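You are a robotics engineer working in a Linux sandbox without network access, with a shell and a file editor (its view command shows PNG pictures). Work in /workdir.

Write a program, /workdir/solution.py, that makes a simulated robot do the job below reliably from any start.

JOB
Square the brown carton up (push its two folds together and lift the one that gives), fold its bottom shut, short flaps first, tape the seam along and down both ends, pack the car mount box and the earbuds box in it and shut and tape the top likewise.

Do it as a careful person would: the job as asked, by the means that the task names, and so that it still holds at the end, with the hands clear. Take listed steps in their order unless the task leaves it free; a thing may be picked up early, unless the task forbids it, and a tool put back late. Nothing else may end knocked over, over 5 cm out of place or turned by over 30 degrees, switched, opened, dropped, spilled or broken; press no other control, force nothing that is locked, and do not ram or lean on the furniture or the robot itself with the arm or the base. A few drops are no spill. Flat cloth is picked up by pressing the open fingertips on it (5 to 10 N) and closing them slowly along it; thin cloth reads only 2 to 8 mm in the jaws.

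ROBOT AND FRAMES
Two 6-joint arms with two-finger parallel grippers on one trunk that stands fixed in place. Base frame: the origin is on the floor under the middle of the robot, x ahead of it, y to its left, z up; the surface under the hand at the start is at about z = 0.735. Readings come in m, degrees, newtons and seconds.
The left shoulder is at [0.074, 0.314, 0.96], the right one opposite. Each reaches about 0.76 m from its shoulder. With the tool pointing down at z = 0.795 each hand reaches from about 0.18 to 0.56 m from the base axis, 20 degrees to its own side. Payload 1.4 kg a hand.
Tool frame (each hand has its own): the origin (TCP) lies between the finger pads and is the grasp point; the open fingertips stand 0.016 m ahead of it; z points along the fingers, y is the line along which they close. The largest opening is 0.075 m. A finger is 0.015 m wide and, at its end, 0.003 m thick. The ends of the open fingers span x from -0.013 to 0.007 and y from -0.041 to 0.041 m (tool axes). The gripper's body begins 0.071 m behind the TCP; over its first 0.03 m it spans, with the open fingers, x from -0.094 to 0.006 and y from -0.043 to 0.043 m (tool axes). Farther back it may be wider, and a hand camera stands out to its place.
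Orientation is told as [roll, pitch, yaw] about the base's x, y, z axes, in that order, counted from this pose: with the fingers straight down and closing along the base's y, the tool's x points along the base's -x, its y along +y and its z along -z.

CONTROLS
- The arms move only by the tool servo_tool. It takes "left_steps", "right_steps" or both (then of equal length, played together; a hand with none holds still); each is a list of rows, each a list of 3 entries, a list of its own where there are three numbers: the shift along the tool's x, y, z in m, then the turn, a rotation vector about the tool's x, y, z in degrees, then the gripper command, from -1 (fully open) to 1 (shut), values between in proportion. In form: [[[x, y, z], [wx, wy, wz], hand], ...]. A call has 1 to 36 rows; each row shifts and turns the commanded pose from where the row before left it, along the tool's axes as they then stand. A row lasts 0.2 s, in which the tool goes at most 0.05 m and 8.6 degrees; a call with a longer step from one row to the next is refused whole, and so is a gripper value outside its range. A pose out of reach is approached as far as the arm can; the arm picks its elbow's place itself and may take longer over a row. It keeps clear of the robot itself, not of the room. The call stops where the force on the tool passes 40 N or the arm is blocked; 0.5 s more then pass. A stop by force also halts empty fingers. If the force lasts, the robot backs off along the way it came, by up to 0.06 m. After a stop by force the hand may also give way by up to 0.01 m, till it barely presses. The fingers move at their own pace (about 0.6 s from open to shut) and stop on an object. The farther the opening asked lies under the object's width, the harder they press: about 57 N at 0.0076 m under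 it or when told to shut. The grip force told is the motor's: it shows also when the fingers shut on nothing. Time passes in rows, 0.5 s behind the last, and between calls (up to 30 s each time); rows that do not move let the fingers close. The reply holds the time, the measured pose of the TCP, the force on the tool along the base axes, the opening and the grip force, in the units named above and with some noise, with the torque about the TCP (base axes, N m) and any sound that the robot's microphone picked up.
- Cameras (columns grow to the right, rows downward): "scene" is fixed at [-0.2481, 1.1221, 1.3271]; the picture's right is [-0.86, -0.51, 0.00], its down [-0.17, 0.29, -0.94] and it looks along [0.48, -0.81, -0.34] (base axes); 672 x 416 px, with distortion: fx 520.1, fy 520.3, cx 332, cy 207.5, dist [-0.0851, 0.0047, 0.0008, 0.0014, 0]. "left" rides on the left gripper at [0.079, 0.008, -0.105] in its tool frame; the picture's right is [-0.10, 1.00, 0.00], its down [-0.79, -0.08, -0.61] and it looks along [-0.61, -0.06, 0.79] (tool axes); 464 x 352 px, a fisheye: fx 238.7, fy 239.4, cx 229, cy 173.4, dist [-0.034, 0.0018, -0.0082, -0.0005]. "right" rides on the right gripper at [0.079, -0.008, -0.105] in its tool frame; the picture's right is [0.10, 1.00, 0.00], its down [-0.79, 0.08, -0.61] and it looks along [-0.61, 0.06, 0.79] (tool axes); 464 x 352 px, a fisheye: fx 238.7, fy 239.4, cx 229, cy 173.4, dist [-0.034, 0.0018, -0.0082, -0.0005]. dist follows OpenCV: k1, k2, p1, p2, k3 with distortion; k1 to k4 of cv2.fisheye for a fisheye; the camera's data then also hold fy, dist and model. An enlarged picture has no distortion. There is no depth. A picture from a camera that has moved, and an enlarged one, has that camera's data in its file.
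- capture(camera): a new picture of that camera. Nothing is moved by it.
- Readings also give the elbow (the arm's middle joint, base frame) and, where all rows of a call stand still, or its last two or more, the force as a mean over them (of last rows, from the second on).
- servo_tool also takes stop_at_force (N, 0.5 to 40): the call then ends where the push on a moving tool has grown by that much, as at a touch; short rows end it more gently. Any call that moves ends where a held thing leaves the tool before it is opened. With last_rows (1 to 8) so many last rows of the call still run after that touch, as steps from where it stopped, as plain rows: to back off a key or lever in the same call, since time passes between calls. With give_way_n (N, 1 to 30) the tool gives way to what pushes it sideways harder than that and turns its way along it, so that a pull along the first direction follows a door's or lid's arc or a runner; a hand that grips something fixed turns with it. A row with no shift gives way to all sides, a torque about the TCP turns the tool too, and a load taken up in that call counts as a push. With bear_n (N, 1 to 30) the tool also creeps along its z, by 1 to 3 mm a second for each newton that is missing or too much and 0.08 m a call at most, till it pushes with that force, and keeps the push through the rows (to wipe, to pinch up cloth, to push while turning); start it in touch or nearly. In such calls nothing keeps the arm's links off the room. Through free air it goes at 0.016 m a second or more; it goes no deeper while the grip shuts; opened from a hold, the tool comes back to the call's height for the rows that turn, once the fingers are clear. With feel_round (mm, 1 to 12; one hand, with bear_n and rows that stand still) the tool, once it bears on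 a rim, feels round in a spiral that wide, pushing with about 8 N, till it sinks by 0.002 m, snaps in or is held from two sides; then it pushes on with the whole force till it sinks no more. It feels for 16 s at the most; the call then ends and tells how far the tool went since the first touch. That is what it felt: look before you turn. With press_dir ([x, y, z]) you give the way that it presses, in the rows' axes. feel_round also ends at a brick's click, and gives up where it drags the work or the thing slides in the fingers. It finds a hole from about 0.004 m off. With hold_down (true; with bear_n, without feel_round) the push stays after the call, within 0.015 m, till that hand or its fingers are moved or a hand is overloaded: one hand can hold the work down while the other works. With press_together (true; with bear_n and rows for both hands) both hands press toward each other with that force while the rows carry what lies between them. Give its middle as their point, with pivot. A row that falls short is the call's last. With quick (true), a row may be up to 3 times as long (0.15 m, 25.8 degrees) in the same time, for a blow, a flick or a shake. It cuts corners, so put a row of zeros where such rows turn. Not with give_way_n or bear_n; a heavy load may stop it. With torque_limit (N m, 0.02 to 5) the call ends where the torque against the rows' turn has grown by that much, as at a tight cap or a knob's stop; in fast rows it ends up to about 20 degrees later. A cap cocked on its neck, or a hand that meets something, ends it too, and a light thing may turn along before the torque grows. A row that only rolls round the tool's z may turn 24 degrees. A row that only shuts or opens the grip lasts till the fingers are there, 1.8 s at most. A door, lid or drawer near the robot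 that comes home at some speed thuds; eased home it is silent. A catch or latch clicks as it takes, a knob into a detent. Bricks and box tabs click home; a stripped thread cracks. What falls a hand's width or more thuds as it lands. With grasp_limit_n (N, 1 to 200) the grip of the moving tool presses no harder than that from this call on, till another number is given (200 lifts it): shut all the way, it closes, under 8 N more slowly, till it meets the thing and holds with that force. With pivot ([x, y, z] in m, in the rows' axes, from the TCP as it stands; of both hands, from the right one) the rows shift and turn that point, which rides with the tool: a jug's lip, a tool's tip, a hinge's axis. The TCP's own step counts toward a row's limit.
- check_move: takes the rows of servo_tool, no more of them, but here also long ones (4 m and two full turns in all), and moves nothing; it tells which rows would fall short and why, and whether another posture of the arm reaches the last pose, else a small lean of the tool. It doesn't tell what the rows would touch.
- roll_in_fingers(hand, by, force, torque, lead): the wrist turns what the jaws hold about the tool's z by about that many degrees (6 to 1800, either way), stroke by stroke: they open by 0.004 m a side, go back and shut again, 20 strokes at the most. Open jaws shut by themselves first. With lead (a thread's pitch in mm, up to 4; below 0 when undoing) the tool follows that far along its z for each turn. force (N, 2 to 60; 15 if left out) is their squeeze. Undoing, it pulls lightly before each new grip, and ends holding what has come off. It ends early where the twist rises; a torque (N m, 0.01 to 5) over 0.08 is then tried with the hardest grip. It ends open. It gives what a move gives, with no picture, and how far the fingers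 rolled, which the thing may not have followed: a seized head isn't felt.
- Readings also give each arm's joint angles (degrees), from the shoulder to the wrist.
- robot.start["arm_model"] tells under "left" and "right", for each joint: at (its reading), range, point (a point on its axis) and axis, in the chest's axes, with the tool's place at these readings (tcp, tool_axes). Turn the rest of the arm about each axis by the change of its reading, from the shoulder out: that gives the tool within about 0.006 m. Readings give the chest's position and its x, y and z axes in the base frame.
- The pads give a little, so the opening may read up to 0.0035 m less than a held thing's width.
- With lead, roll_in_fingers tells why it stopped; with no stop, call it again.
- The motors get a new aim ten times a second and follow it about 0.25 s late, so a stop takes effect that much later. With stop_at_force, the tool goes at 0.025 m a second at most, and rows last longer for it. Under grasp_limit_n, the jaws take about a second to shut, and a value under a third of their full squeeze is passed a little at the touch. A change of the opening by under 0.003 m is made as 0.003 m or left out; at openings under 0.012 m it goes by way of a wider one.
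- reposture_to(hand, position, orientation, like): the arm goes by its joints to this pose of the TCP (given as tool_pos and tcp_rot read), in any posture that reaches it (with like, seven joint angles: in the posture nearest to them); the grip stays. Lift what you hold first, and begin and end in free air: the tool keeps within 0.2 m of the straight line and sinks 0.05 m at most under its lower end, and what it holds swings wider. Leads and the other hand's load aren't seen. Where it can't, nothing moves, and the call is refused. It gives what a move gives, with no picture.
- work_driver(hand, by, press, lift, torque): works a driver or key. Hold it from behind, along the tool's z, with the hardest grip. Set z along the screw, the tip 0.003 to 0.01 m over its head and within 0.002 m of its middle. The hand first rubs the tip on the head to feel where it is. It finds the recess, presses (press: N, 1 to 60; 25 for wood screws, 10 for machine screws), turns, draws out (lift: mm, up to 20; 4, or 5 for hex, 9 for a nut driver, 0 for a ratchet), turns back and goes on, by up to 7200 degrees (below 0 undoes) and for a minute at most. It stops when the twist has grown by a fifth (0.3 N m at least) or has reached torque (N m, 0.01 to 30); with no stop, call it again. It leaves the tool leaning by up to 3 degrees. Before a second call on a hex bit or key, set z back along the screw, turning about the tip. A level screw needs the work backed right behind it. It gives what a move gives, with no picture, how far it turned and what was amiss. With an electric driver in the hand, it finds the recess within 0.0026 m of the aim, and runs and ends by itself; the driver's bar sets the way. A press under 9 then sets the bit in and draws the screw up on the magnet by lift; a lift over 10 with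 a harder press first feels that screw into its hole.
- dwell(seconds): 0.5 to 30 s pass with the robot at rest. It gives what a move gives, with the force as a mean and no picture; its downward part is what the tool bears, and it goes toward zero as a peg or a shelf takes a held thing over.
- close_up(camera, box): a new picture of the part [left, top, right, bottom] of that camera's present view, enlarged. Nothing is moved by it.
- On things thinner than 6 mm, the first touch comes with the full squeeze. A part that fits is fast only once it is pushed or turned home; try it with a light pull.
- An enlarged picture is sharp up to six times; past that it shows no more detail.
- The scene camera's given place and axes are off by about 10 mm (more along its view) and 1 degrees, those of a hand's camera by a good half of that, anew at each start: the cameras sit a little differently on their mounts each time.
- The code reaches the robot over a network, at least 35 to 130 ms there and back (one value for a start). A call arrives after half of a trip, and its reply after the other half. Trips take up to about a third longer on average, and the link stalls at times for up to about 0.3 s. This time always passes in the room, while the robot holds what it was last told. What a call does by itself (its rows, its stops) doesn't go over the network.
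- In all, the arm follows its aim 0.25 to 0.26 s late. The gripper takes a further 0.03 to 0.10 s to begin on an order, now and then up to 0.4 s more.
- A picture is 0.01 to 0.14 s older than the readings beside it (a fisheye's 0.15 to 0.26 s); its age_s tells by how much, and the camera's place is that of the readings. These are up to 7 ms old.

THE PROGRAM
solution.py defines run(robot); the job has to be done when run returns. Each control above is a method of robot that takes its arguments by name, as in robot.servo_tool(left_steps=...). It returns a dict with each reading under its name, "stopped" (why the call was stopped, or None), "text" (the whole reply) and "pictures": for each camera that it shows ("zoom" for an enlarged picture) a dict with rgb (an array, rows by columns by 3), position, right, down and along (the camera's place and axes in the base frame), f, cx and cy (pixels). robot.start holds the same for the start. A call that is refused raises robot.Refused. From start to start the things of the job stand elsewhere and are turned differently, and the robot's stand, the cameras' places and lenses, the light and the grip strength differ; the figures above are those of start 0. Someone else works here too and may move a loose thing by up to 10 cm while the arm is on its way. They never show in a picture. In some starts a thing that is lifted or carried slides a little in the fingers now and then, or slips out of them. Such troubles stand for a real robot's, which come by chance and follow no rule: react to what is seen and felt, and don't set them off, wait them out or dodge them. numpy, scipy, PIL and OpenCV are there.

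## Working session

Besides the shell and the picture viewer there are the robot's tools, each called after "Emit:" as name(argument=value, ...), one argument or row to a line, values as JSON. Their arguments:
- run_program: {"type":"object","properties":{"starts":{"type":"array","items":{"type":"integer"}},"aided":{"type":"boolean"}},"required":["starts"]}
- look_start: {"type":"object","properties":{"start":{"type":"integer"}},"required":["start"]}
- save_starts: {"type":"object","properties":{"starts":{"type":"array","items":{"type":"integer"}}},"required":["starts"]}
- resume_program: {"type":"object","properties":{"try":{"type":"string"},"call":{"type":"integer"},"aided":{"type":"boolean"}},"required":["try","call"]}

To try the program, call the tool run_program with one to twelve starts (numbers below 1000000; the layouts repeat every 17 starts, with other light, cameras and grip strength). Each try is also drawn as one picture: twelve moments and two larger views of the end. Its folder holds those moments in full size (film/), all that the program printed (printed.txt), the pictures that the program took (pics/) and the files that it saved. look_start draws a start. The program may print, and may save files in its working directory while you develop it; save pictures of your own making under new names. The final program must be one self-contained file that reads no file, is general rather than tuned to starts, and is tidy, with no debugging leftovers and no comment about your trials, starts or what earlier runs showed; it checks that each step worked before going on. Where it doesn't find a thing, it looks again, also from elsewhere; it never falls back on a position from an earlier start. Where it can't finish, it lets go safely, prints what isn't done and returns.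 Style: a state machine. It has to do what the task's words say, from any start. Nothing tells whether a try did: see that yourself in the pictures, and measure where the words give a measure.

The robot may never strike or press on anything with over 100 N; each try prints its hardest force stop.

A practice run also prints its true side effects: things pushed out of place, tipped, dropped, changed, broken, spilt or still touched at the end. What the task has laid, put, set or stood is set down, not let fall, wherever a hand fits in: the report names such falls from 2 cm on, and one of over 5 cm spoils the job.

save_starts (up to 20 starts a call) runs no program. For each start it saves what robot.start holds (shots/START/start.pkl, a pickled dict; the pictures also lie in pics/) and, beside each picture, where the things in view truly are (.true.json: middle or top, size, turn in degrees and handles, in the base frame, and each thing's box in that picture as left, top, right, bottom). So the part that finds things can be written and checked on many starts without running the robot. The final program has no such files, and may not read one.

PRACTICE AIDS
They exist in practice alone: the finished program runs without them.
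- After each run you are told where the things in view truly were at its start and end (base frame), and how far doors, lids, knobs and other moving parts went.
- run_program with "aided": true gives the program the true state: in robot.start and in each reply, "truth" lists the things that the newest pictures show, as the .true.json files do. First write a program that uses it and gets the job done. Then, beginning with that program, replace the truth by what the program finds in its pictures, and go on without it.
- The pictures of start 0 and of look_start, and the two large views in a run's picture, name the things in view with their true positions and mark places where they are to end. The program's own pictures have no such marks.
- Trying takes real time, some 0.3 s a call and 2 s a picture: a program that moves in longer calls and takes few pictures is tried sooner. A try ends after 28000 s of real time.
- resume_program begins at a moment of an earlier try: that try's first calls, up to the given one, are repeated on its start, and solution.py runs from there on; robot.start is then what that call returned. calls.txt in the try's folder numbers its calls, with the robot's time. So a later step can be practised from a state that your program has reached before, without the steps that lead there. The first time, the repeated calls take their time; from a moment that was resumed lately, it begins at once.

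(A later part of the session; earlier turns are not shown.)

```bash
cd /workdir && cat p/10_arm.py && cat brief.sh tr.sh show.sh && ./brief.sh 093
```

```text
# ---------------------------------------------------------------- the arms

JOINT_LOW, JOINT_HIGH = vec(-148, -88, 24, -88, 2, -118), vec(173, 118, 175, 88, 178, 118)
STIFFNESS = vec(80, 80, 80, 10, 10, 10)          # N m / rad
DEAD_BAND = vec(.25, .55, .6, .55, .53, .4)     # degrees of command that friction swallows
LOAD_FRICTION = 0.05                             # and this share of the load's deflection
DROOP = vec(0, .28, .05, -.1, 0, 0)
TIP, WRIST = vec(0, 0, .016), vec(-.044, 0, -.1663)
OPEN, SHUT = -1.0, 1.0
HAND = vec((-.094, -.068, -.06), (-.094, .068, -.06), (.006, -.043, -.07), (.006, .043, -.07),
           (.103, -.022, -.1), (.103, .022, -.1), (.103, 0, -.132), (-.075, 0, -.2), (-.013, 0, -.2))

# A place for the point `at` of the tool, which pushes on the world with `push` when it is there.
Goal = namedtuple('Goal', 'p R grip push at', defaults=(None, ZERO, TIP))


def raised(goal, height):
    return goal._replace(p=goal.p + UP * height, push=ZERO)


def backed(goal, distance):
    """The goal drawn back along the fingers."""
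    return goal._replace(p=goal.p - goal.R[:, 2] * distance, push=ZERO)


def in_turn(*stages):
    """Each arm's route through stages that hold a goal for each arm."""
    return {arm: [stage[arm] for stage in stages] for arm in stages[0]}


class Trouble(Exception):
    """A step did not come out as it should."""


def gap(width):
    """The gripper command for an opening."""
    return float(np.clip(1 - 2 * width / .075, OPEN, SHUT))


class Arm:
    """One soft arm. It plans in true joint angles and adds what load, push and friction take."""

    def __init__(self, name, reply):
        self.name = name
        self.side = 1.0 if name == 'left' else -1.0
        self.shoulder = vec(.06, .3 * self.side, .96)
        self.offset = np.zeros(6)       # true joint angles less those read
        self.shift = ZERO               # the shoulder's true place less the one told
        self.wall = -np.inf             # its y
        self.lag = np.zeros(6)
        self.weight, self.weight_at = 0.0, ZERO
        self.grip = OPEN
        self.read(reply)
        self.resync()

    def chain(self, q):
        """The TCP's pose, and a point on each joint's axis and that axis."""
        links = ((-self.side * UP, 0, vec(.02, 0, 0)), (Y, 0, vec(0, 0, .264)),
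                 (Y, -90, vec(.245, 0, .06)), (Y, -90, vec(0, 0, -.074)),
                 (self.side * X, -90, ZERO), (self.side * UP, 0, WRIST))
        p, R, points, axes = self.shoulder + self.shift, np.eye(3), [], []
        for angle, (axis, zero, link) in zip(q, links):
            points.append(p)
            axes.append(R @ axis)
            R = R @ turn(axis * (angle + zero))
            p = p + R @ link
        return p, R @ TOOL_DOWN, np.array(points), np.array(axes)

    def fk(self, q):
        return self.chain(q)[:2]

    def ik(self, p, R):
        """Joint angles for a pose of the TCP, and the degrees left to the nearest limit."""
        wrist = p + R @ WRIST - self.shoulder - self.shift
        azimuth = atan2(wrist[1], wrist[0])
        local = turn(-UP * azimuth) @ R
        pitch = atan2(-local[0, 2], -local[2, 2])
        roll = np.degrees(np.arcsin(np.clip(local[1, 2], -1, 1)))
        rest = (turn(Y * pitch) @ turn(X * roll)).T @ local @ TOOL_DOWN
        out, up = np.hypot(*wrist[:2]) - .02 + .074 * sin(pitch), wrist[2] + .074 * cos(pitch)
        upper, fore = .264, np.hypot(.245, .06)
        stretch = (out ** 2 + up ** 2 - upper ** 2 - fore ** 2) / (2 * upper * fore)
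        bend = np.degrees(np.arccos(np.clip(stretch, -1, 1)))
        q2 = atan2(out, up) - atan2(fore * sin(bend), upper + fore * cos(bend))
        q3 = bend + atan2(.06, .245)
        q = vec(-self.side * azimuth, q2, q3, wrap(pitch + 180 - q2 - q3), 90 + self.side * roll,
                self.side * atan2(rest[1, 0], rest[0, 0]))
        elbow = bend - 12 if stretch < 1 else -12 - 100 * (stretch - 1)
        return q, min((q - JOINT_LOW).min(), (JOINT_HIGH - q).min(), elbow)

    def joints(self, goal):
        q, margin = self.ik(goal.p - goal.R @ goal.at, goal.R)
        if margin < -14:
            raise Trouble(f'the {self.name} hand does not reach {goal.p.round(2)}')
        return q

    def ease(self, *goals):
        """Degrees left to the joints' limits at the worst of the goals; less near the robot's stand
        and near the wall on its right."""
        margins = []
        for goal in goals:
            p = goal.p - goal.R @ goal.at
            x, _, z = np.maximum(p + HAND @ goal.R.T - (.15, 0, .87), 0).T
            to_wall = (p + goal.R @ WRIST)[1] - .09 - self.wall
            margins += [self.ik(p, goal.R)[1], np.hypot(x, z).min() * 600 - 10, to_wall * 600]
        return min(margins)

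    def posture(self, q, grip=None):
        return Goal(*self.fk(np.array(q, float)), grip, at=ZERO)

    def pointing(self, p, grip=SHUT, push=ZERO, at=TIP):
        """A goal for a fingertip, with the hand leaning as it comes naturally so far from the shoulder."""
        x, y, _ = p - self.shoulder
        return Goal(p, rpy(0, -np.clip((np.hypot(x, y) - .26) * 135, 10, 43 + 100 * np.clip(p[2] - .75, 0, .07)), atan2(y, x)), grip, push, at)

    def against(self, rim, out, force=0, depth=.025):
        """A goal for the shut fingers to push on a wall from outside, `depth` below this point of its rim."""
        x, y, z = rim - self.shoulder
        R = rpy(0, -max(20, 25 + (np.hypot(x, y) - .5) * 210 + z * 100), atan2(y, x))
        overhang = depth * max(0, out @ R[:, 2] / -R[2, 2])
        return Goal(rim + out * (.004 + overhang) - UP * depth, R, SHUT, -out * force)

    def deflection(self, q, force, at):
        """Degrees by which each joint's command must lead for the point `at` to exert a force."""
        p, R, points, axes = self.chain(q)
        return np.degrees(np.cross(axes, p + R @ at - points) @ force / STIFFNESS)

    def told_joints(self, p, R):
        """The joint readings that go with a pose as the robot tells it."""
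        return self.ik(p + self.shift, R)[0]

    def calibrate(self, offset, shift):
        self.q = self.q + offset - self.offset
        self.offset, self.shift = offset, shift

    def read(self, reply):
        self.read_pose = np.array(reply[self.name + '_tool_pos']), rpy(*reply[self.name + '_tcp_rot'])
        self.read_joints = self.told_joints(*self.read_pose)
        self.opening = reply[self.name + '_opening']
        self.force = np.array(reply[self.name + '_wrist_force'])

    def pose(self, at=TIP):
        """Where the point `at` of the tool has got to, and the tool's axes."""
        p, R = self.fk(self.read_joints + self.offset)
        return p + R @ at, R

    def resync(self):
        """After a stop the robot's commanded pose is the measured one."""
        self.command = self.read_pose
        self.q = self.read_joints + self.offset
        self.lead = np.zeros(6)

    def row(self, q, lead, grip):
        """The servo row to the joint angles q, with `lead` more for a push."""
        self.lag = np.clip(self.lag + (q + lead - self.q - self.lead) / .4, -1, 1)
        self.q, self.lead, self.grip = q, lead, grip
        bent = lead + self.deflection(q, UP * self.weight, self.weight_at)
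        aim = q - self.offset - DROOP + bent
        band = DEAD_BAND + LOAD_FRICTION * abs(bent)
        band[1] += .9 * max(0, sin(q[1]))
        aim += self.lag * band
        p, R = self.fk(np.clip(aim, JOINT_LOW + 1.5, JOINT_HIGH - 1.5))
        p0, R0 = self.command
        shift, spin = R0.T @ (p - self.shift - p0), rotvec(R0.T @ R)
        share = 1 / max(1, norm(shift) / .049, norm(spin) / 8.4)
        self.command = p0 + R0 @ shift * share, R0 @ turn(spin * share)
        return [(shift * share).tolist(), (spin * share).tolist(), float(grip)]

    def leg(self, q0, goal, shares, by_joints):
        """Joint angles along a straight line to the goal, in space or in the joints."""
        if by_joints:
            q1 = self.joints(goal)
            return [q0 + (q1 - q0) * s for s in shares]
        p, R = self.fk(q0)
        p, spin = p + R @ goal.at, rotvec(R.T @ goal.R)
        return [self.joints(goal._replace(p=p + (goal.p - p) * s, R=R @ turn(spin * s)))
                for s in shares]

    def duration(self, q0, lead0, goal, by_joints, speed):
        """Rows that a leg takes at a speed in m/s."""
        poses = [self.fk(q) for q in self.leg(q0, goal, np.linspace(0, 1, 5), by_joints)]
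        far = sum(norm(b[0] + b[1] @ goal.at - a[0] - a[1] @ goal.at) for a, b in zip(poses, poses[1:]))
        tcp = sum(norm(b[0] - a[0]) for a, b in zip(poses, poses[1:]))
        spin = sum(norm(rotvec(a[1].T @ b[1])) for a, b in zip(poses, poses[1:]))
        lead = self.deflection(self.joints(goal), goal.push, goal.at)
        return int(np.ceil(max(1, far / speed / .2, tcp / .04, spin / min(7.5, 3 + speed * 40),
                               abs(lead - lead0).max() / 3.5)))


class Body:
    """Both arms, moved together through lists of goals."""

    def __init__(self, robot):
        self.robot = robot
        self.left, self.right = self.arms = Arm('left', robot.start), Arm('right', robot.start)
        self.time, self.sounds = 0.0, ''

    def note(self, reply):
        self.time = reply.get('time_s', self.time)
        self.sounds += str(reply.get('heard', ''))
        for arm in self.arms:
            if arm.name + '_tool_pos' in reply:
                arm.read(reply)
        return reply

    def play(self, plans, **options):
        """Runs each arm's list of (joints, lead, grip) points."""
        for first in range(0, len(next(iter(plans.values()))), 36):
            rows = {arm.name + '_steps': [arm.row(*point) for point in plan[first:first + 36]]
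                    for arm, plan in plans.items()}
            reply = self.note(self.robot.servo_tool(**rows, **options))
            if reply['stopped']:
                for arm in self.arms:
                    arm.resync()
                raise Trouble(reply['stopped'])
            short = [arm for arm in plans if f'\n{arm.name} hand' in '\n' + reply['text']]
            for arm in short:
                arm.resync()
                self.anchor(arm)
            if short:
                raise Trouble('a pose was out of reach')

    def anchor(self, arm):
        """Makes the robot's commanded pose the one that is on record here."""
        p, R = arm.command
        self.note(self.robot.reposture_to(hand=arm.name, position=p.tolist(), orientation=angles(R).tolist(),
                                          like=np.insert(arm.told_joints(p, R), 2, 0).tolist()))

    def move(self, routes, speed=.15, by_joints=False, **options):
        """routes: for each arm a goal or a list of them; the arms pass their goals in step."""
        routes = {arm: [route] if isinstance(route, Goal) else route for arm, route in routes.items()}
        plans = {arm: [(arm.q, arm.lead, arm.grip)] for arm in routes}
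        for k in range(max(map(len, routes.values()))):
            goals = {arm: route[min(k, len(route) - 1)] for arm, route in routes.items()}
            count = max(arm.duration(*plans[arm][-1][:2], goal, by_joints, speed)
                        for arm, goal in goals.items())
            shares = np.arange(1, count + 1) / count
            for arm, goal in goals.items():
                q0, lead0, grip = plans[arm][-1]
                path = arm.leg(q0, goal, shares, by_joints)
                lead = arm.deflection(path[-1], goal.push, goal.at)
                grip = grip if goal.grip is None else goal.grip
                plans[arm] += [(q, lead0 + (lead - lead0) * s, grip) for q, s in zip(path, shares)]
        self.play({arm: plan[1:] for arm, plan in plans.items()}, **options)

    def fly(self, routes):
        self.move(routes, .25, by_joints=True)

    def reach(self, routes, speed=.15):
        """A move in which nothing should be in the way."""
        self.move(routes, speed)
        for arm in routes:
            p, R = arm.fk(arm.q)
            if norm(arm.pose()[0] - p - R @ TIP) > .016:
                raise Trouble(f'the {arm.name} hand is held up')

    def insist(self, stages, speed):
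        """Goes through stages of goals, and at each pushes harder, level, where the hands fall short."""
        extra = {arm: ZERO for arm in stages[0]}
        for goals in stages:
            for _ in range(3):
                self.move({arm: goal._replace(push=goal.push + extra[arm]) for arm, goal in goals.items()}, speed)
                misses = {arm: level(goal.p - arm.pose(goal.at)[0]) for arm, goal in goals.items()}
                misses = {arm: miss * (miss @ goals[arm].push >= 0) for arm, miss in misses.items()}
                extra = {arm: np.clip(extra[arm] + 150 * miss, -6, 6) for arm, miss in misses.items()}
                if max(map(norm, misses.values())) < .008:
                    break

    def grip(self, arm, grip, rows=4, **options):
        self.play({arm: [(arm.q, arm.lead, grip)] * rows}, **options)

    def wait(self, seconds):
        self.note(self.robot.dwell(seconds=seconds))
#!/bin/bash
# brief.sh RUN : states and troubles of each start
for d in runs/$1_start*; do echo "## ${d#runs/}: $(grep -E '^== |^TROUBLE|^Not done|^STOPPED' $d/log.txt | sed -E 's/^== ([a-z_]*) t=[0-9]* call ([0-9]*)/\1:\2/; s/^TROUBLE t=[0-9]* call ([0-9]*) (.*)/[!\1 \2]/; s/fold_short_flaps/fs/; s/fold_long_flaps/fl/; s/ease_creases/ease/; s/place_flat/pf/;s/survey:0//;s/make_room:[0-9]*//; s/^Not done.*/GAVE UP/' | cut -c1-70 | tr '\n' ' ')"; done
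#!/bin/bash
# tr.sh RUN FROM TO : trace lines and log lines between calls
awk -v a=$2 -v b=$3 '{n=substr($1,2)+0} n>=a&&n<=b' runs/$1/trace.txt | sed 's/ rpy \[[^]]*\]//; s/\.\]/]/g; s/\. / /g; s/  */ /g; s/ t=[0-9]*//; s/\[ /[/g; s/ \]/]/g; s/0\././g' | cut -c1-130
awk -v a=$2 -v b=$3 '/see #/{n=substr($2,2)+0; if(n>=a&&n<=b)print}' runs/$1/log.txt | sed 's/ top \[[^]]*\]//; s/(0, 0, 0, 0)//; s/[0-9.]*s TRUE/T/' | cut -c1-140
#!/bin/bash
# show.sh RUNDIR [regex of trace states]
grep -v "  spot\|HEARD.*rip" runs/$1/log.txt | cut -c1-230
[ -n "$2" ] && grep -E " ($2):" runs/$1/trace.txt | sed 's/ rpy \[[^]]*\]//; s/\.\]/]/g; s/\. / /g; s/  */ /g' | cut -c1-150
true
## 093_start12:   STOPPED 39.2 stopped in row 1 (left hand): the held thing left the too [!29 stopped in row 1 (left hand): the held thing left the tool; the c  pf:72 square:99 ease:114 tip_up:125 true_up:137 fs:146 fl:155 turn_gun:176 tape:195 spin:247 tape:275 turn_over:327 tip_up:335 pack:347 [!364 a pose was out of reach]  pack:383 [!402 a pose was out of reach]  [!421 there is no room for the car mount box]  [!428 there is no room for the car mount box]  [!435 there is no room for the car mount box]  [!442 there is no room for the car mount box] return_gun:449 GAVE UP end:468 
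## 093_start14:   pf:59 square:78 ease:94 tip_up:105 true_up:117 fs:126 fl:135 turn_gun:157 tape:176 spin:231 tape:262 turn_over:324 tip_up:332 pack:344 pack:375 fs:406 [!408 the right hand is held up] fs:418 [!420 the right hand is held up] fs:430 [!432 the right hand is held up] fs:442 STOPPED 700.6 stopped in row 2 (right hand): the force on the tool pas [!444 stopped in row 2 (right hand): the force on the tool passed its  return_gun:451 GAVE UP end:470 
## 093_start17:   pf:35 square:38 [!52 the carton does not open] pf:62 square:65 ease:77 [!90 the carton is not seen as it should stand] pf:100 square:111 ease:123 tip_up:134 true_up:146 fs:155 fl:164 turn_gun:185 tape:204 spin:269 tape:290 turn_over:347 tip_up:355 pack:367 [!384 a pose was out of reach]  pack:403 [!420 a pose was out of reach]  pack:439 [!456 a pose was out of reach]  pack:475 [!492 a pose was out of reach] return_gun:508 GAVE UP end:527 
## 093_start18:   pf:52 square:63 ease:77 tip_up:88 true_up:100 fs:109 fl:118 turn_gun:138 tape:157 spin:209 tape:244 turn_over:298 tip_up:306 pack:318 [!339 the carton is not seen as it should stand]  pack:357 [!378 the carton is not seen as it should stand]  pack:396 [!417 the carton is not seen as it should stand]  pack:435 [!456 the carton is not seen as it should stand] return_gun:471 GAVE UP end:490 
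## 093_start19:   pf:52 square:55 ease:70 tip_up:81 true_up:93 fs:102 fl:111 turn_gun:132 tape:151 spin:203 tape:227 turn_over:281 tip_up:289 pack:301 [!320 a pose was out of reach]  pack:338 [!357 a pose was out of reach]  pack:375  pack:412 return_gun:447 GAVE UP end:466 
## 093_start20:   pf:52 square:71 ease:85 tip_up:96 true_up:108 fs:117 fl:126 turn_gun:147 tape:166 spin:221 tape:256 [!273 the tape gun has slid in the fingers] tape:297 turn_over:351 tip_up:359 pack:371 [!390 a pose was out of reach]  pack:408 pack:439 [!469 the earbuds box is not in the carton]  [!504 the earbuds box does not stay where it is seen]  [!529 the earbuds box does not stay where it is seen]  [!554 the earbuds box does not stay where it is seen]  [!581 the earbuds box does not stay where it is seen] return_gun:588 GAVE UP end:616 
## 093_start24:   pf:35 square:54 ease:69 tip_up:80 true_up:92 fs:101 fl:110 turn_gun:131 tape:150 spin:202 tape:223 turn_over:277 tip_up:285 pack:297 [!318 the carton is not seen as it should stand]  pack:333 [!345 the car mount box is not found]  [!366 the car mount box is not found]  [!381 the car mount box is not found]  [!396 the car mount box is not found]  [!411 the car mount box is not found] return_gun:418 GAVE UP end:437 
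## 093_start25:   STOPPED 39.9 stopped in row 3 (left hand): the held thing left the too [!28 stopped in row 3 (left hand): the held thing left the tool; the c  [!74 the earbuds box does not stay where it is seen]  [!105 the earbuds box is not where it was put]  pf:129 square:140 ease:156 tip_up:167 true_up:179 fs:188 fl:197 turn_gun:217 tape:236 spin:288 tape:316 turn_over:370 tip_up:378 pack:390 STOPPED 602.0 stopped in row 4 (left hand): the held thing left the to [!401 stopped in row 4 (left hand): the held thing left the tool; the   pack:416 [!437 a pose was out of reach]  pack:455 [!476 the carton is not seen as it should stand]  pack:494 [!515 the carton is not seen as it should stand] return_gun:530 GAVE UP end:549 
## 093_start26:   pf:35 square:78 ease:94 tip_up:105 true_up:117 fs:126 fl:135 turn_gun:155 tape:174 spin:226 tape:247 turn_over:299 tip_up:307 pack:319 pack:350 [!380 the earbuds box is not in the carton]  [!401 the earbuds box is not found]  [!416 the earbuds box is not found]  [!431 the earbuds box is not found]  [!446 the earbuds box is not found] return_gun:453 GAVE UP end:472 
## 093_start27:   [!25 the left hand is held up]  pf:69 square:97 ease:111 tip_up:122 true_up:134 fs:143 fl:152 turn_gun:176 tape:195 spin:247 tape:268 turn_over:320 tip_up:328 pack:340  pack:376 pack:407 fs:438 fs:452 [!454 the right hand is held up] fs:464 fl:473 tape:494 spin:546 tape:567 return_gun:619 end:638 
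## 093_start30:   pf:52 square:71 ease:86 tip_up:97 true_up:109 fs:118 fl:127 [!140 the long flaps do not go down] fl:150 [!160 the long flaps do not go down] fl:170 [!180 the long flaps do not go down] fl:190 [!200 the long flaps do not go down] GAVE UP end:207 
## 093_start33:   pf:59 square:78 ease:92 tip_up:103 true_up:115 fs:124 fl:133 turn_gun:153 tape:172 spin:224 tape:245 turn_over:297 tip_up:305 pack:317 pack:348 [!378 the earbuds box is not in the carton]  [!411 the earbuds box does not stay where it is seen]  [!430 the left hand is held up]  [!444 the left hand is held up]  [!475 the earbuds box does not stay where it is seen] return_gun:482 GAVE UP end:501 
```

```bash
cd /workdir && for s in 12 17 19 20 25; do echo "#### $s"; grep -A3 -E "^TEXT|Refused" runs/093_start$s/log.txt | cut -c1-420 | head -12; done; sed -n '/== pack t=.* call 375/,$p' runs/093_start19/log.txt | cut -c1-200 | head -40; grep -v "^ \|^==" runs/093_start19/printed.txt | tail -12 | cut -c1-300
```

```text
#### 12
TEXT 576.9 ['left hand out of reach, approached as far as the arm can: row 8 (row 8: the arm would meet the other arm; short by 0.004 m and 0.0 degrees)']
TROUBLE t=578 call 364 a pose was out of reach
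pack: a pose was out of reach
TEXT 579.4 ['left hand out of reach, approached as far as the arm can: row 2 (row 2: the arm would meet the other arm; short by 0.01 m and 0.0 degrees)']
  spot #377 car mount box [0.292 0.225 0.   ] ([0.3, 0.219, 0.759], 90.0)
  see #383 q=0.84 (0.390 0.026 yaw -89 sh 87 UP (0, 0, 0, 0)) 0.9s TRUE [0.399 0.027 0.793] yaw 90 top [-0. -0.  1.] wall 88 {'kb': 90, 'fb': 90, 'ft': 1, 'lb': 99, 'rb': 94, 'rt': 1}
== make_room t=599 call 383
--
TEXT 620.0 ['left hand out of reach, approached as far as the arm can: row 1 (row 1: the arm would meet the other arm; short by 0.018 m and 2.0 degrees)']
TROUBLE t=621 call 402 a pose was out of reach
pack: a pose was out of reach
TEXT 622.5 ['left hand out of reach, approached as far as the arm can: row 2 (row 2: the arm would meet the other arm; short by 0.005 m and 0.0 degrees)']
#### 17
TEXT 633.9 ['left hand out of reach, approached as far as the arm can: row 8 (row 8: the arm would meet the other arm; short by 0.01 m and 0.0 degrees)']
TROUBLE t=635 call 384 a pose was out of reach
pack: a pose was out of reach
TEXT 636.5 ['left hand out of reach, approached as far as the arm can: row 2 (row 2: the arm would meet the other arm; short by 0.008 m and 0.0 degrees)']
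  spot #397 car mount box [   0.334    0.273 -180.   ] ([0.33, 0.278, 0.765], -89.0)
  see #403 q=0.78 (0.384 0.026 yaw -90 sh 91 UP (0, 0, 0, 0)) 0.8s TRUE [0.377 0.032 0.793] yaw 90 top [-0.  0.  1.] wall 90 {'kb': 91, 'fb': 91, 'ft': 1, 'lb': 101, 'lt': 1, 'rb': 101}
== make_room t=656 call 403
--
TEXT 677.1 ['left hand out of reach, approached as far as the arm can: row 8 (row 8: the arm would meet the other arm; short by 0.014 m and 0.0 degrees)']
TROUBLE t=678 call 420 a pose was out of reach
pack: a pose was out of reach
TEXT 679.7 ['left hand out of reach, approached as far as the arm can: row 2 (row 2: the arm would meet the other arm; short by 0.007 m and 0.0 degrees)']
#### 19
TEXT 523.9 ['left hand out of reach, approached as far as the arm can: row 1 (row 1: the arm would meet the other arm; short by 0.018 m and 2.0 degrees)']
TROUBLE t=525 call 320 a pose was out of reach
pack: a pose was out of reach
  spot #332 car mount box [ 0.332  0.273 -1.   ] ([0.343, 0.267, 0.765], 90.0)
--
TEXT 566.7 ['left hand out of reach, approached as far as the arm can: row 1 (row 1: the arm would meet the other arm; short by 0.012 m and 2.0 degrees)']
TROUBLE t=568 call 357 a pose was out of reach
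pack: a pose was out of reach
  spot #369 car mount box [0.33  0.272 0.   ] ([0.341, 0.267, 0.765], 90.0)
--
TEXT 611.9 ['left hand out of reach, approached as far as the arm can: row 1 (row 1: the arm would meet the other arm; short by 0.016 m and 2.0 degrees)']
pack: it found no way there; nothing moved
#### 20
TEXT 604.1 ['left hand out of reach, approached as far as the arm can: row 2 (row 2: the arm would meet the other arm; short by 0.017 m and 2.0 degrees)']
TROUBLE t=605 call 390 a pose was out of reach
pack: a pose was out of reach
  spot #402 car mount box [   0.292    0.223 -180.   ] ([0.298, 0.221, 0.765], -90.0)
#### 25
TEXT 642.8 ['left hand out of reach, approached as far as the arm can: row 3 (row 3: the arm would meet the other arm; short by 0.013 m and 2.0 degrees)']
TROUBLE t=644 call 437 a pose was out of reach
pack: a pose was out of reach
!! reach left [0.421 0.238 0.941] [ 0.  6. -2.] [ 9. 32. 66. 88. 89.  7.] -0.2
== pack t=589 call 375
  spot #378 car mount box [0.331 0.27  0.   ] ([0.341, 0.267, 0.765], 90.0)
  spot #380 car mount box [ 0.332  0.271 -1.   ] ([0.341, 0.267, 0.765], 90.0)
  spot #382 car mount box [0.331 0.272 0.   ] ([0.341, 0.267, 0.765], 90.0)
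  hold #388 car mount box px 13287 same 0.85
  see #390 q=0.00 (0.383 0.014 yaw -91 sh 89 UP (0, 0, 0, 0)) 0.5s TRUE [0.393 0.014 0.793] yaw 90 top [-0. -0.  1.] wall 90 {'kb': 91, 'fb': 91, 'ft': 1, 'lb': 101, 'lt': 1, 'rb': 101}
  see #392 q=0.80 (0.385 0.021 yaw -90 sh 90 UP (0, 0, 0, 0)) 0.6s TRUE [0.393 0.014 0.793] yaw 90 top [-0. -0.  1.] wall 90 {'kb': 91, 'fb': 91, 'ft': 1, 'lb': 101, 'lt': 1, 'rb': 101}
  hold #394 car mount box px 13287 same 0.79
TEXT 611.9 ['left hand out of reach, approached as far as the arm can: row 1 (row 1: the arm would meet the other arm; short by 0.016 m and 2.0 degrees)']
pack: it found no way there; nothing moved
TEXT 612.8 ['left hand out of reach, approached as far as the arm can: row 1 (row 1: the arm would meet the other arm; short by 0.003 m and 0.0 degrees)']
TEXT 614.5 ['right hand out of reach, approached as far as the arm can: row 1 (row 1: the arm would meet the other arm; short by 0.015 m and 0.0 degrees)']
  spot #406 car mount box [0.332 0.27  0.   ] ([0.342, 0.265, 0.765], 90.0)
  see #412 q=0.68 (0.382 0.022 yaw -91 sh 90 UP (0, 0, 0, 0)) 0.9s TRUE [0.393 0.014 0.793] yaw 90 top [-0. -0.  1.] wall 90 {'kb': 91, 'fb': 91, 'ft': 1, 'lb': 101, 'lt': 1, 'rb': 101}
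== make_room t=632 call 412
== pack t=632 call 412
  spot #415 car mount box [0.334 0.267 0.   ] ([0.342, 0.265, 0.765], 90.0)
  spot #417 car mount box [0.335 0.268 0.   ] ([0.342, 0.265, 0.765], 90.0)
  spot #419 car mount box [0.332 0.269 0.   ] ([0.342, 0.265, 0.765], 90.0)
  hold #425 car mount box px 13413 same 0.84
  see #427 q=0.00 (0.382 0.022 yaw -91 sh 90 UP (0, 0, 0, 0)) 0.5s TRUE [0.393 0.014 0.793] yaw 90 top [-0. -0.  1.] wall 90 {'kb': 91, 'fb': 91, 'ft': 1, 'lb': 101, 'lt': 1, 'rb': 101}
  see #429 q=0.77 (0.384 0.020 yaw -90 sh 90 UP (0, 0, 0, 0)) 0.5s TRUE [0.393 0.014 0.793] yaw 90 top [-0. -0.  1.] wall 90 {'kb': 91, 'fb': 91, 'ft': 1, 'lb': 101, 'lt': 1, 'rb': 101}
  hold #431 car mount box px 13413 same 0.76
TEXT 655.2 ['left hand out of reach, approached as far as the arm can: row 1 (row 1: the arm would meet the other arm; short by 0.013 m and 2.0 degrees)']
pack: it found no way there; nothing moved
  spot #444 car mount box [0.33  0.269 0.   ] ([0.34, 0.264, 0.765], 90.0)
== return_gun t=675 call 447
  spot #450 tape gun [ 0.387 -0.441 56.309] ([0.389, -0.451, 0.77], 55.0)
  spot #452 tape gun [ 0.39  -0.436 55.545] ([0.389, -0.451, 0.77], 55.0)
  spot #454 tape gun [ 0.387 -0.438 55.278] ([0.389, -0.451, 0.77], 55.0)
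  spot #465 tape gun [ 0.395 -0.456 10.444] ([0.394, -0.462, 0.77], 10.0)
Not done: stuck at "pack", with 2 of 4 seam ends taped and 0 of 2 boxes packed.
== end t=697 call 466
```

```bash
cd /workdir && ./tr.sh 093_start17 367 402; cat p/dev.py | head -95
```

```text
#368 rest:1171 l n=9 p [.342 .302 .975] err [-1 -1 0] rot [-0 0 -0] F [0 -0 2] o .075 L6/1
#368 rest:1171 r n=9 p [.321 -.305 .979] err [-1 -3 3] rot [0 -0 0] F [4 0 2] o .075 L4/1
#369 approach:1086 l n=3 p [.318 .273 .876] err [-2 0 4] rot [-0 0 -0] F [2 0 2] o .075 L8/0
#371 approach:1086 l n=2 p [.314 .269 .836] err [-2 -2 4] rot [-0 0 -0] F [1 0 1] o .075 L7/0
#373 approach:1086 l n=1 p [.31 .269 .803] err [-2 -2 2] rot [-0 0 -0] F [1 0 2] o .075 L6/0
#375 pick:1097 l n=4 p [.303 .271 .763] err [-4 -1 -0] rot [-0 0 -0] F [1 -0 2] o .075 L3/0
#376 pick:1098 l n=6 p [.302 .271 .761] err [-6 -1 -2] rot [0 1 -0] F [1 1 2] o .054 L2/0
#378 pack:1678 l n=4 p [.302 .272 .864] err [-0 1 2] rot [-0 -1 -0] F [-0 -0 -3] o .054 L7/0
#379 pack:1679 l n=3 p [.361 .249 .972] err [1 -1 2] rot [-0 -1 0] F [-1 1 -2] o .054 L8/1
#381 look:982 r n=9 p [.256 -.193 1.103] err [-2 -0 5] rot [0 -0 0] F [-2 -2 -3] o .075 L5/1
#384 pack:1683 l n=8 p [.378 .038 .971] err [0 11 1] rot [-0 -0 -0] F [0 1 -2] o .054 L0/0
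#385 lift_clear:1716 l n=1 p [.337 .038 .977] err [-0 -0 0] rot [0 -0 0] F [-2 4 -3] o .054 L4/0
#387 lift_clear:1720 l n=3 p [.337 .039 .978] err [-1 1 -19] rot [0 0 0] F [1 -1 0] o .054 L0/0
#388 lift_clear:1716 r n=1 p [.317 -.085 1.028] err [-1 1 2] rot [0 -0 0] F [0 -1 -2] o .075 L6/1
#389 lift_clear:1720 r n=4 p [.309 -.104 1.09] err [1 -1 3] rot [0 -0 0] F [-3 -1 -5] o .075 L2/0
#390 free_hands:1728 l n=7 p [.337 .271 .941] err [-0 -0 0] rot [-0 -0 0] F [2 -1 -0] o .054 L7/0
#391 put:1144 l n=5 p [.344 .272 .813] err [-2 0 2] rot [-0 0 -0] F [2 -1 1] o .054 L4/0
#392 let_go:1134 l n=3 p [.335 .272 .762] err [-3 1 1] rot [-0 0 -0] F [0 -0 1] o .054 L3/0
#393 let_go:1135 l n=3 p [.334 .272 .742] err [-4 1 1] rot [0 1 -0] F [0 -0 0] o .054 L3/0
#394 let_go:1138 l n=1 p [.334 .272 .741] err [-3 1 0] rot [0 0 -0] F [0 0 4] o .054 L6/0
#395 let_go:1139 l n=4 p [.332 .272 .739] err [-5 1 -2] rot [0 1 -0] F [-0 0 2] o .075 L4/0
#396 put:1146 l n=4 p [.35 .273 .851] err [0 2 1] rot [-0 -0 -0] F [0 1 -3] o .075 L7/0
#398 free_hands:1730 l n=9 p [.342 .303 .974] err [-0 -0 -0] rot [-0 -0 0] F [-1 -1 -2] o .075 L7/1
#398 free_hands:1730 r n=9 p [.323 -.303 .974] err [1 -0 -1] rot [0 1 0] F [1 1 0] o .075 L3/1
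#401 look:982 l n=9 p [.26 .252 1.098] err [1 -0 1] rot [-0 -0 -0] F [1 -0 -0] o .075 L7/1
#401 look:982 r n=9 p [.259 -.19 1.098] err [-0 -2 1] rot [0 -0 0] F [2 1 0] o .075 L7/1
  see #367 q=0.68 (0.386 0.027 yaw -90 sh 92 UP ) T [0.377 0.032 0.793] yaw 90 wall 90 {'kb': 91, 'fb': 91, 'ft': 1, 'lb': 101, 'lt': 1, 'rb
  see #382 q=0.85 (0.386 0.032 yaw -90 sh 90 UP ) T [0.377 0.032 0.793] yaw 90 wall 90 {'kb': 91, 'fb': 91, 'ft': 1, 'lb': 101, 'lt': 1, 'rb


# ---------------------------------------------------------------- DEV ONLY
import pickle, base64, time as _time
np.set_printoptions(precision=3, suppress=True, linewidth=220)
TRUTH = {}
def to_rpy(R): return Rotation.from_matrix(R @ TOOL_DOWN).as_euler('xyz', degrees=True)
_note = Body.note
def _dev_note(self, reply):
    _note(self, reply); self.last = reply
    if 'truth' in reply:
        self.fresh = {t['name'].replace('brown carton ', ''): t for t in reply['truth'] or []}; TRUTH.update(self.fresh)
    if reply.get('heard'): print('HEARD', self.time, reply['heard'])
    if reply.get('stopped'): print('STOPPED', self.time, reply['stopped'])
    odd = [l for l in reply['text'].split('\n') if l and not l.startswith(('left_', 'right_', 'time_s', 'chest', 'heard', 'left joints allow', 'right joints allow', 'truth', 'stops so far', 'stopped'))]
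    if odd and 'pictures' not in reply or odd and not reply['pictures']: print('TEXT', self.time, odd)
    return reply
Body.note = _dev_note
_joints = Arm.joints
_warned = set()
def _dev_joints(self, goal):
    q, m = self.ik(goal.p - goal.R @ goal.at, goal.R)
    key = (self.name, *np.round(goal.p / .04))
    if m < 2 and key not in _warned: _warned.add(key); print('!! reach', self.name, goal.p, to_rpy(goal.R).round(), q.round(), round(m, 1))
    return _joints(self, goal)
Arm.joints = _dev_joints
def _plain(v):
    if isinstance(v, Arm): return ('@arm', v.name)
    if isinstance(v, (Carton, Held)): return ('@' + type(v).__name__, [_plain(x) for x in v])
    if isinstance(v, dict): return ('@dict', [(_plain(k), _plain(x)) for k, x in v.items()])
    if type(v) in (list, tuple): return type(v)(_plain(x) for x in v)
    return v
def _rich(v, job):
    if type(v) is tuple and len(v) == 2 and isinstance(v[0], str) and v[0][:1] == '@':
        if v[0] == '@arm': return getattr(job, v[1])
        if v[0] == '@dict': return {_rich(k, job): _rich(x, job) for k, x in v[1]}
        if v[0] == '@Held' and len(v[1]) < 5: return None
        return globals()[v[0][1:]](*[_rich(x, job) for x in v[1]])
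    if type(v) in (list, tuple): return type(v)(_rich(x, job) for x in v)
    return v
def _parts(job): return dict(job=job, eyes=job.eyes, left=job.left, right=job.right)
def dump_job(job):
    skip = ('body', 'eyes', 'left', 'right', 'arms', 'views')
    return {n: _plain({k: v for k, v in o.__dict__.items() if k not in skip and not callable(v)}) for n, o in _parts(job).items()}
def load_job(job, D):
    for n, o in _parts(job).items(): o.__dict__.update(_rich(D[n], job))
def cap(b, c='scene'): return b.note(b.robot.capture(camera=c))['pictures'][c]
def pin_project(cam, P):
    P = np.atleast_2d(P) - cam['position']
    x, y, z = P @ cam['right'], P @ cam['down'], P @ cam['along']
    d = cam.get('dist'); fy = cam.get('fy', cam['f'])
    if d is None: a, b = x/z, y/z
    elif cam['model'] == 'fisheye':
        r = np.hypot(x, y) + 1e-12; t = np.arctan2(r, z); t2 = t*t
        k = t*(1+t2*(d[0]+t2*(d[1]+t2*(d[2]+t2*d[3]))))/r; a, b = x*k, y*k
    else:
        x, y = x/z, y/z; r2 = x*x+y*y; k = 1+r2*(d[0]+r2*(d[1]+r2*d[4]))
        a = x*k+2*d[2]*x*y+d[3]*(r2+2*x*x); b = y*k+d[2]*(r2+2*y*y)+2*d[3]*x*y
    return np.stack([cam['cx']+cam['f']*a, cam['cy']+fy*b], -1)
def zoom_at(b, cam, P, half=60):
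    c = cap(b, cam); u, v = pin_project(c, P)[0]; H, W = c['rgb'].shape[:2]
    u = np.clip(u, half, W-half); v = np.clip(v, half, H-half)
    return b.note(b.robot.close_up(camera=cam, box=[int(x) for x in (u-half, v-half, u+half, v+half)]))
def true_carton(b):
    """centre, axes (x left->right, y toward top, z front->back), wall angle, flaps"""
    if type(b.robot).__name__ == 'Mock':
        p, R = b.robot.body('carton'); a = b.robot.d.joint('right wall').qpos[0]
        return p + R @ vec(0.075*np.cos(a), 0, 0.075*np.sin(a)), R, np.degrees(a), {}
    if 'brown carton' not in b.fresh or sum('wall' in k or 'flap' in k for k in b.fresh) < 3: cap(b)
    T = b.fresh
    if 'brown carton' not in T: return None
    a = next((T[k]['now'] if k != 'back wall' else 180-T[k]['now'] for k in ('right wall','left wall','back wall') if k in T), 90)
    d = 0.0765*vec(cos(a), 0, sin(a))
    mid = {'front': -d, 'back': d, 'left': vec(-.112,0,0), 'right': vec(.112,0,0)}
    M, P = [mid['front']], [T['brown carton']['centre']]
    for w, c in mid.items():
        if w+' wall' in T: M.append(c); P.append(T[w+' wall']['centre'])
        for e, sg in (('top', 1), ('bottom', -1)):
            if f'{w} {e} flap' in T: M.append(c + vec(0, sg*(.051 if w in ('front','back') else .047), 0)); P.append(T[f'{w} {e} flap']['pivot'])
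    M, P = np.array(M), np.array(P)
    R = Rotation.align_vectors(P-P.mean(0), M-M.mean(0))[0].as_matrix()
    ab = lambda n: ''.join(w[0] for w in n.split()[:2]) if not n.startswith('back') else 'k'+n.split()[1][0]
    return P.mean(0) - R @ M.mean(0), R, a, {ab(n): round(t['now']) for n, t in sorted(T.items()) if 'flap' in n and abs(t['now']) > .9}
def st(b, tag=''):
    c, R, a, f = true_carton(b)
    print(tag, 't=%.0f' % b.time, 'c', c, 'x', R[:,0].round(2), 'top', R[:,1].round(2), 'wall %.0f' % a, f)
    return c, R, a
def show(b, tag, *arms):
    for a in arms or b.arms:
        p, R = a.pose(); p1, R1 = a.fk(a.q)
        print(tag, 't=%.1f' % b.time, a.name[0], 'tip', p, 'rpy', to_rpy(R).round(), 'err', ((p - p1 - R1 @ TIP)*1000).round(), 'F', a.force, 'o', a.opening, 'q', a.read_joints.round())
```

```bash
cd /workdir && ./tr.sh 093_start18 328 340; ./tr.sh 093_start24 297 345 | cut -c1-120; cat p/30_eyes.py | sed -n 60,179p
```

```text
#329 pack:1678 l n=4 p [.325 .222 .863] err [-2 1 2] rot [0 -0 0] F [0 -0 -4] o .054 L10/1
#330 pack:1679 l n=3 p [.358 .251 .975] err [-2 1 5] rot [0 -0 0] F [2 -0 -0] o .054 L2/0
#332 look:982 r n=9 p [.257 -.191 1.099] err [-2 2 1] rot [-0 0 0] F [-2 -2 -3] o .075 L8/2
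#334 look:982 r n=3 p [.34 -.222 1.099] err [-1 2 1] rot [-0 -0 0] F [-5 -2 -5] o .075 L2/0
#336 look:982 r n=6 p [.157 -.164 1.144] err [-3 -1 2] rot [-0 0 0] F [2 1 0] o .075 L2/0
#338 look:982 r n=5 p [.295 -.211 1.1] err [-3 2 3] rot [0 -0 -0] F [-5 -2 -3] o .075 L7/0
#340 lift_clear:1716 l n=1 p [.318 .253 .981] err [-1 2 1] rot [0 0 0] F [1 -0 -3] o .054 L6/1
  see #333 q=0.00 (0.386 0.026 yaw -90 sh 93 UP ) T [0.399 0.032 0.793] yaw 90 wall 91 {'kb': 91, 'fb': 91, 'ft': 1, 'lb': 99, 'lt': 1, 'rb'
  see #335 q=0.43 (0.340 0.029 yaw -95 sh 90 UP ) T [0.399 0.032 0.793] yaw 90 wall 91 {'kb': 91, 'fb': 91, 'ft': 1, 'lb': 99, 'lt': 1, 'rb'
  see #337 q=0.00 (0.386 0.026 yaw -90 sh 93 UP ) T [0.399 0.032 0.793] yaw 90 wall 91 {'kb': 91, 'fb': 91, 'ft': 1, 'lb': 99, 'lt': 1, 'rb'
  see #339 q=0.00 (0.386 0.026 yaw -90 sh 93 UP ) T [0.399 0.032 0.793] yaw 90 wall 91 {'kb': 91, 'fb': 91, 'ft': 1, 'lb': 99, 'lt': 1, 'rb'
#298 rest:1171 l n=9 p [.326 .299 .974] err [-2 0 -0] rot [-0 0 0] F [4 -1 2] o .075 L4/0
#298 rest:1171 r n=9 p [.334 -.298 .971] err [-2 0 -0] rot [0 0 0] F [4 -0 1] o .075 L4/1
#299 approach:1086 l n=6 p [.444 .445 .861] err [-1 1 -5] rot [0 0 0] F [-2 -1 -1] o .075 L2/0
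#301 approach:1086 l n=1 p [.44 .446 .821] err [-3 -0 -6] rot [-0 1 -0] F [-4 -2 -0] o .075 L4/0
#303 approach:1086 l n=1 p [.437 .445 .789] err [-2 1 -6] rot [-0 1 -0] F [3 1 1] o .075 L4/0
#305 pick:1097 l n=4 p [.433 .444 .753] err [-3 0 -4] rot [-0 0 -0] F [0 -1 1] o .075 L5/0
#306 pick:1098 l n=6 p [.43 .443 .75] err [-5 -0 -7] rot [-0 1 -0] F [-3 -1 0] o .054 L2/0
#308 pack:1678 l n=4 p [.429 .445 .851] err [-1 1 1] rot [0 0 -0] F [-1 0 -3] o .054 L17/1
#309 pack:1679 l n=7 p [.359 .252 .97] err [-1 2 -0] rot [-0 -0 -0] F [3 0 1] o .054 L6/1
#311 look:982 r n=9 p [.255 -.198 1.096] err [-1 -2 -2] rot [0 -0 -0] F [-0 -0 -2] o .075 L11/1
#313 look:982 r n=3 p [.339 -.23 1.097] err [-1 -3 -1] rot [0 0 -0] F [-4 -0 -2] o .075 L2/0
#315 look:982 r n=6 p [.156 -.169 1.141] err [-1 -3 -1] rot [-0 0 0] F [3 2 2] o .075 L3/0
#317 look:982 r n=5 p [.297 -.216 1.095] err [1 -1 -2] rot [0 -0 0] F [-5 -1 -3] o .075 L5/0
#319 lift_clear:1716 l n=1 p [.319 .254 .97] err [-1 1 -0] rot [0 0 0] F [3 -1 -0] o .054 L6/1
#320 lift_clear:1720 l n=2 p [.319 .255 .99] err [-1 2 -0] rot [0 -0 0] F [-0 -0 -4] o .054 L9/1
#321 lift_clear:1716 r n=1 p [.339 -.101 1.018] err [1 0 -0] rot [0 -0 0] F [2 1 2] o .075 L0/0
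#322 lift_clear:1720 r n=5 p [.33 -.12 1.079] err [-2 -2 -0] rot [0 -0 0] F [-4 -2 -6] o .075 L2/0
#323 lift_clear:1716 l n=1 p [.319 .258 .99] err [-0 2 1] rot [0 -0 0] F [2 -0 1] o .054 L4/1
#324 lift_clear:1720 l n=2 p [.318 .258 1.009] err [-1 3 -0] rot [0 -0 0] F [-2 -0 -2] o .054 L7/0
#325 lift_clear:1716 r n=1 p [.33 -.122 1.077] err [-1 -1 -1] rot [0 0 0] F [3 2 2] o .075 L3/0
#326 lift_clear:1720 r n=5 p [.323 -.141 1.139] err [-2 -2 -0] rot [1 -0 -0] F [3 0 4] o .075 L2/0
#327 lift_clear:1716 l n=1 p [.317 .26 1.008] err [-1 1 -1] rot [0 0 0] F [4 -2 1] o .054 L5/1
#328 lift_clear:1720 l n=3 p [.317 .26 1.03] err [-0 2 1] rot [0 -0 0] F [-3 0 -4] o .054 L5/0
#329 lift_clear:1716 r n=1 p [.321 -.142 1.138] err [-1 -2 -2] rot [0 0 -0] F [0 1 1] o .075 L3/0
#330 lift_clear:1720 r n=7 p [.306 -.162 1.199] err [-2 -3 1] rot [0 -0 -0] F [2 -0 4] o .075 L1/0
#331 look:982 l n=8 p [.256 .244 1.097] err [0 0 -1] rot [-1 -1 -0] F [-0 1 1] o .075 L4/0
#331 look:982 r n=8 p [.255 -.199 1.094] err [-1 -2 -3] rot [0 -0 0] F [-2 0 -0] o .075 L2/0
#334 rest:1171 l n=9 p [.33 .3 .977] err [1 2 2] rot [-0 -1 -0] F [-1 0 1] o .075 L5/1
#334 rest:1171 r n=9 p [.335 -.298 .97] err [-1 0 -1] rot [0 0 0] F [0 -0 1] o .075 L5/1
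#335 approach:1086 l n=6 p [.448 .444 .867] err [1 0 0] rot [0 0 -0] F [-6 -3 -1] o .075 L4/0
#337 approach:1089 l n=1 p [.448 .444 .867] err [1 1 0] rot [0 0 -0] F [-4 -1 -1] o .075 L3/0
#338 search:1065 l n=6 p [.332 .297 .977] err [3 -1 2] rot [-0 -1 0] F [4 1 2] o .075 L3/1
#340 search:1065 l n=5 p [.297 .467 .956] err [3 2 2] rot [0 -1 0] F [2 2 2] o .075 L3/0
#342 search:1065 l n=10 p [.295 .127 .955] err [0 -4 1] rot [-2 -1 0] F [-1 3 -0] o .075 L3/0
#344 search:1065 l n=6 p [.383 .297 .96] err [7 -2 6] rot [-1 -2 -0] F [3 -1 2] o .075 L3/0
  see #297 q=0.80 (0.383 0.024 yaw -91 sh 91 UP ) T [0.393 0.022 0.793] yaw 89 wall 90 {'kb': 91, 'fb': 91, 'ft': 1, 'lb
  see #312 q=0.00 (0.383 0.024 yaw -91 sh 91 UP ) T [0.393 0.022 0.793] yaw 89 wall 90 {'kb': 91, 'fb': 91, 'ft': 1, 'lb
  see #314 q=0.44 (0.336 0.027 yaw -94 sh 90 UP ) T [0.393 0.022 0.793] yaw 89 wall 90 {'kb': 91, 'fb': 91, 'ft': 1, 'lb
  see #316 q=0.39 (0.266 0.214 yaw -3 sh 89 UP ) T [0.393 0.022 0.793] yaw 89 wall 90 {'kb': 91, 'fb': 91, 'ft': 1, 'lb'
  see #318 q=0.00 (0.383 0.024 yaw -91 sh 91 UP ) T [0.393 0.022 0.793] yaw 89 wall 90 {'kb': 91, 'fb': 91, 'ft': 1, 'lb
  see #333 q=0.81 (0.381 0.021 yaw -91 sh 89 UP ) T [0.393 0.022 0.793] yaw 89 wall 90 {'kb': 91, 'fb': 91, 'ft': 1, 'lb
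            plain = red - blue < np.percentile(red - blue, 20) + .04
            red, blue = np.median(red[plain]), np.median(blue[plain])
            self.grey[arm] = vec(red, 1 - red - blue, blue)

    def find_tips(self, views):
        """The pixels of the two open fingertips, which stay dark while the rest changes."""
        light, tips = np.median([view.rgb.sum(2) for view in views], 0), []
        for x, y in views[0].project(TIP_MARKS, self.told[views[0].arm]).round().astype(int):
            patch = cv2.resize(light[y - 32:y + 32, x - 32:x + 32], None, fx=4, fy=4)
            parts = ndimage.label(patch < (np.percentile(patch, 3) + np.median(patch)) / 2)[0]
            rows, columns = np.nonzero(parts == np.bincount(parts[-1], parts[-1] > 0).argmax())
            top = rows < rows.min() + 24
            tips.append(vec(columns[top].mean(), rows[top].mean()) / 4 - .375 + (x - 32, y - 32))
        return np.array(tips)

    def calibrate(self, views):
        """Fits the arms' errors and the places of carton and board to views of those two.
        Gives the two places and the share of their edges that the poorest views show."""
        own = {arm: [view for view in views if view.arm is arm] for arm in self.body.arms}
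        tips = {arm: self.find_tips(own[arm]) for arm in own}
        self.learn_grey(views)
        views = [self.place(view) for view in views]
        places = grid((.44, -.15, -50), (.2, .26, 85), (.02, .02, 10))
        flat = places[coloured(views, flat_blocks(0, 0, 0), places).argmax()]

        def errors(x):
            return {arm: (e[:6], e[6:9], (eye + axes @ e[9:12], axes @ turn(e[12:15]), .992 + e[15]))
                    for (arm, (eye, axes, _)), e in zip(self.told.items(), x[:32].reshape(2, 16))}

        def tip_misses(x):
            return np.ravel([own[arm][0].project(TIP_MARKS, mount) - tips[arm]
                             for arm, (_, _, mount) in errors(x).items()]) / .6

        def poses(x):
            known = errors(x)
            return [self.camera(view, *known[view.arm]) for view in views]

        def build(x):
            return flat_blocks(*x[32:35]) + (board_blocks(*x[35:]) if len(x) > 35 else [])

        def adopt(x):
            for arm, (offset, shift, mount) in errors(x).items():
                arm.calibrate(offset, shift)
                self.mount[arm] = mount
            for view in views:
                self.place(view)

        spread = np.r_[[.5, .5, .5, 3, 3, 3, .012, .012, .012, .004, .004, .008, .6, .6, .6, .007] * 2,
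                       .1, .1, 20]
        guess = np.r_[np.zeros(32), flat]
        x = fit(views, build, poses, guess, spread, (34, 26, 20, 14, 10, 6, 4),
                extra=tip_misses, inner=False)[0]
        adopt(x)
        board = self.find_board(views)
        x, found = fit(views, build, poses, np.r_[guess, board], np.r_[spread, .1, .1, 20], (10, 7, 5, 3, 3),
                       start=np.r_[x, board], extra=tip_misses, inner=False)
        adopt(x)
        quality = np.percentile([support([e])[0] for e in found], 20)
        return self.oriented(views, x[32:35]), x[35:], quality

    @staticmethod
    def find_board(views):
        """The board is darker than the table all round its rim."""
        along = np.linspace(-.9, .9, 12)
        rim = np.concatenate([np.roll(np.c_[along, 0 * along + side], k, 1) for side in (-1, 1) for k in (0, 1)])
        places, score = grid((.46, -.2, 0), (.15, .22, 2), (.008, .008, 2)), 0
        for view in views:
            (inner, seen), (outer, seen_too) = (
                view.look_at(moved(np.c_[rim * (vec(.23, .49) + out), 0 * rim[:, 0] + BOARD_TOP], places))
                for out in (-.009, .009))
            plain = likeness(inner, COLOURS['board']) * likeness(outer, COLOURS['table']) * seen * seen_too
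            score += (np.clip(outer[..., 2] - inner[..., 2], -.1, .25) * plain).sum(1)
        return places[score.argmax()]

    @staticmethod
    def oriented(views, flat):
        """The flat carton's place with the yaw that puts its short upper wall where the slots say."""
        lines = grid((-.035, 0, BOARD_TOP + .011), (.012, .115, 0), (.002, .01, 1))
        lines = lines[abs(lines[:, 1]) > .06]
        places, dark = np.array([flat, flat + vec(0, 0, 180)]), 0
        for view in views:
            features, trusted = view.look_at(moved(lines, places))
            light, seen = features[..., 2].reshape(2, -1, 13), trusted.reshape(2, -1, 13).all(2)
            dark += ((np.median(light, 2) - light.min(2)) * seen).sum(1)
        x, y, yaw = places[dark.argmax()]
        return vec(x, y, wrap(yaw + 90) - 90)

    @staticmethod
    def locate_box(views, box, foot, guess, spans):
        """Finds an upright box with its foot at this height. Gives its place and how well it shows."""
        spots = grid((*guess[:2], foot + box.size[2]), (*spans[:2], 0), [.004] * 3)
        patch, best = grid(ZERO, (.02, .02, 0), [.01] * 3), (guess, 0)
        for view in views:
            features, trusted = view.look_at(patch[:, None] + spots)
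            tint = (likeness(features, box.colour) * trusted).sum(0) / (trusted.sum(0) + 2)
            places = [(*spots[k, :2], yaw) for k in np.argsort(-tint)[:260] if tint[k] > .12 for yaw in range(0, 360, 12)]
            if places and best[1] < .8:
                best = max(best, find_print(view, box, np.array(places), foot), key=lambda match: match[1])
        return best

    @staticmethod
    def locate(views, build, guess, spread, spans):
        """Finds the thing build(x, y, yaw, ...) up to `spans` from the guess.
        Gives its numbers and the share of its edges that the views show."""
        guess, poses = np.array(guess, float), [(view.eye, view.axes, view.zoom) for view in views]
        places = grid(guess[:3], spans, (.01, .01, 10))
        score = coloured(views, build(0, 0, 0, *guess[3:]), places)
        results = [(0, 0, guess)]
        for _ in range(12):
            best = places[score.argmax()]
            near = max(1, .3 / min(norm(view.eye - block.centre) for view in views for block in build(*best, *guess[3:])))
            x, found = fit(views, lambda x: build(*x), lambda x: poses, np.r_[best, guess[3:]],
                           [.02, .02, 12, *spread], np.int32(vec(13, 9, 6, 4, 4) * near))
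            if coloured(views, build(0, 0, 0, *x[3:]), x[None, :3])[0] > 0:
                results.append((*support(found, 2.5 * near), x))
                if results[-1][0] > .88:
                    break
            score[(abs(places - best) < (.025, .025, 25)).all(1)] = -9
        quality, _, x = max(results, key=lambda result: result[1])
        return x, quality
```

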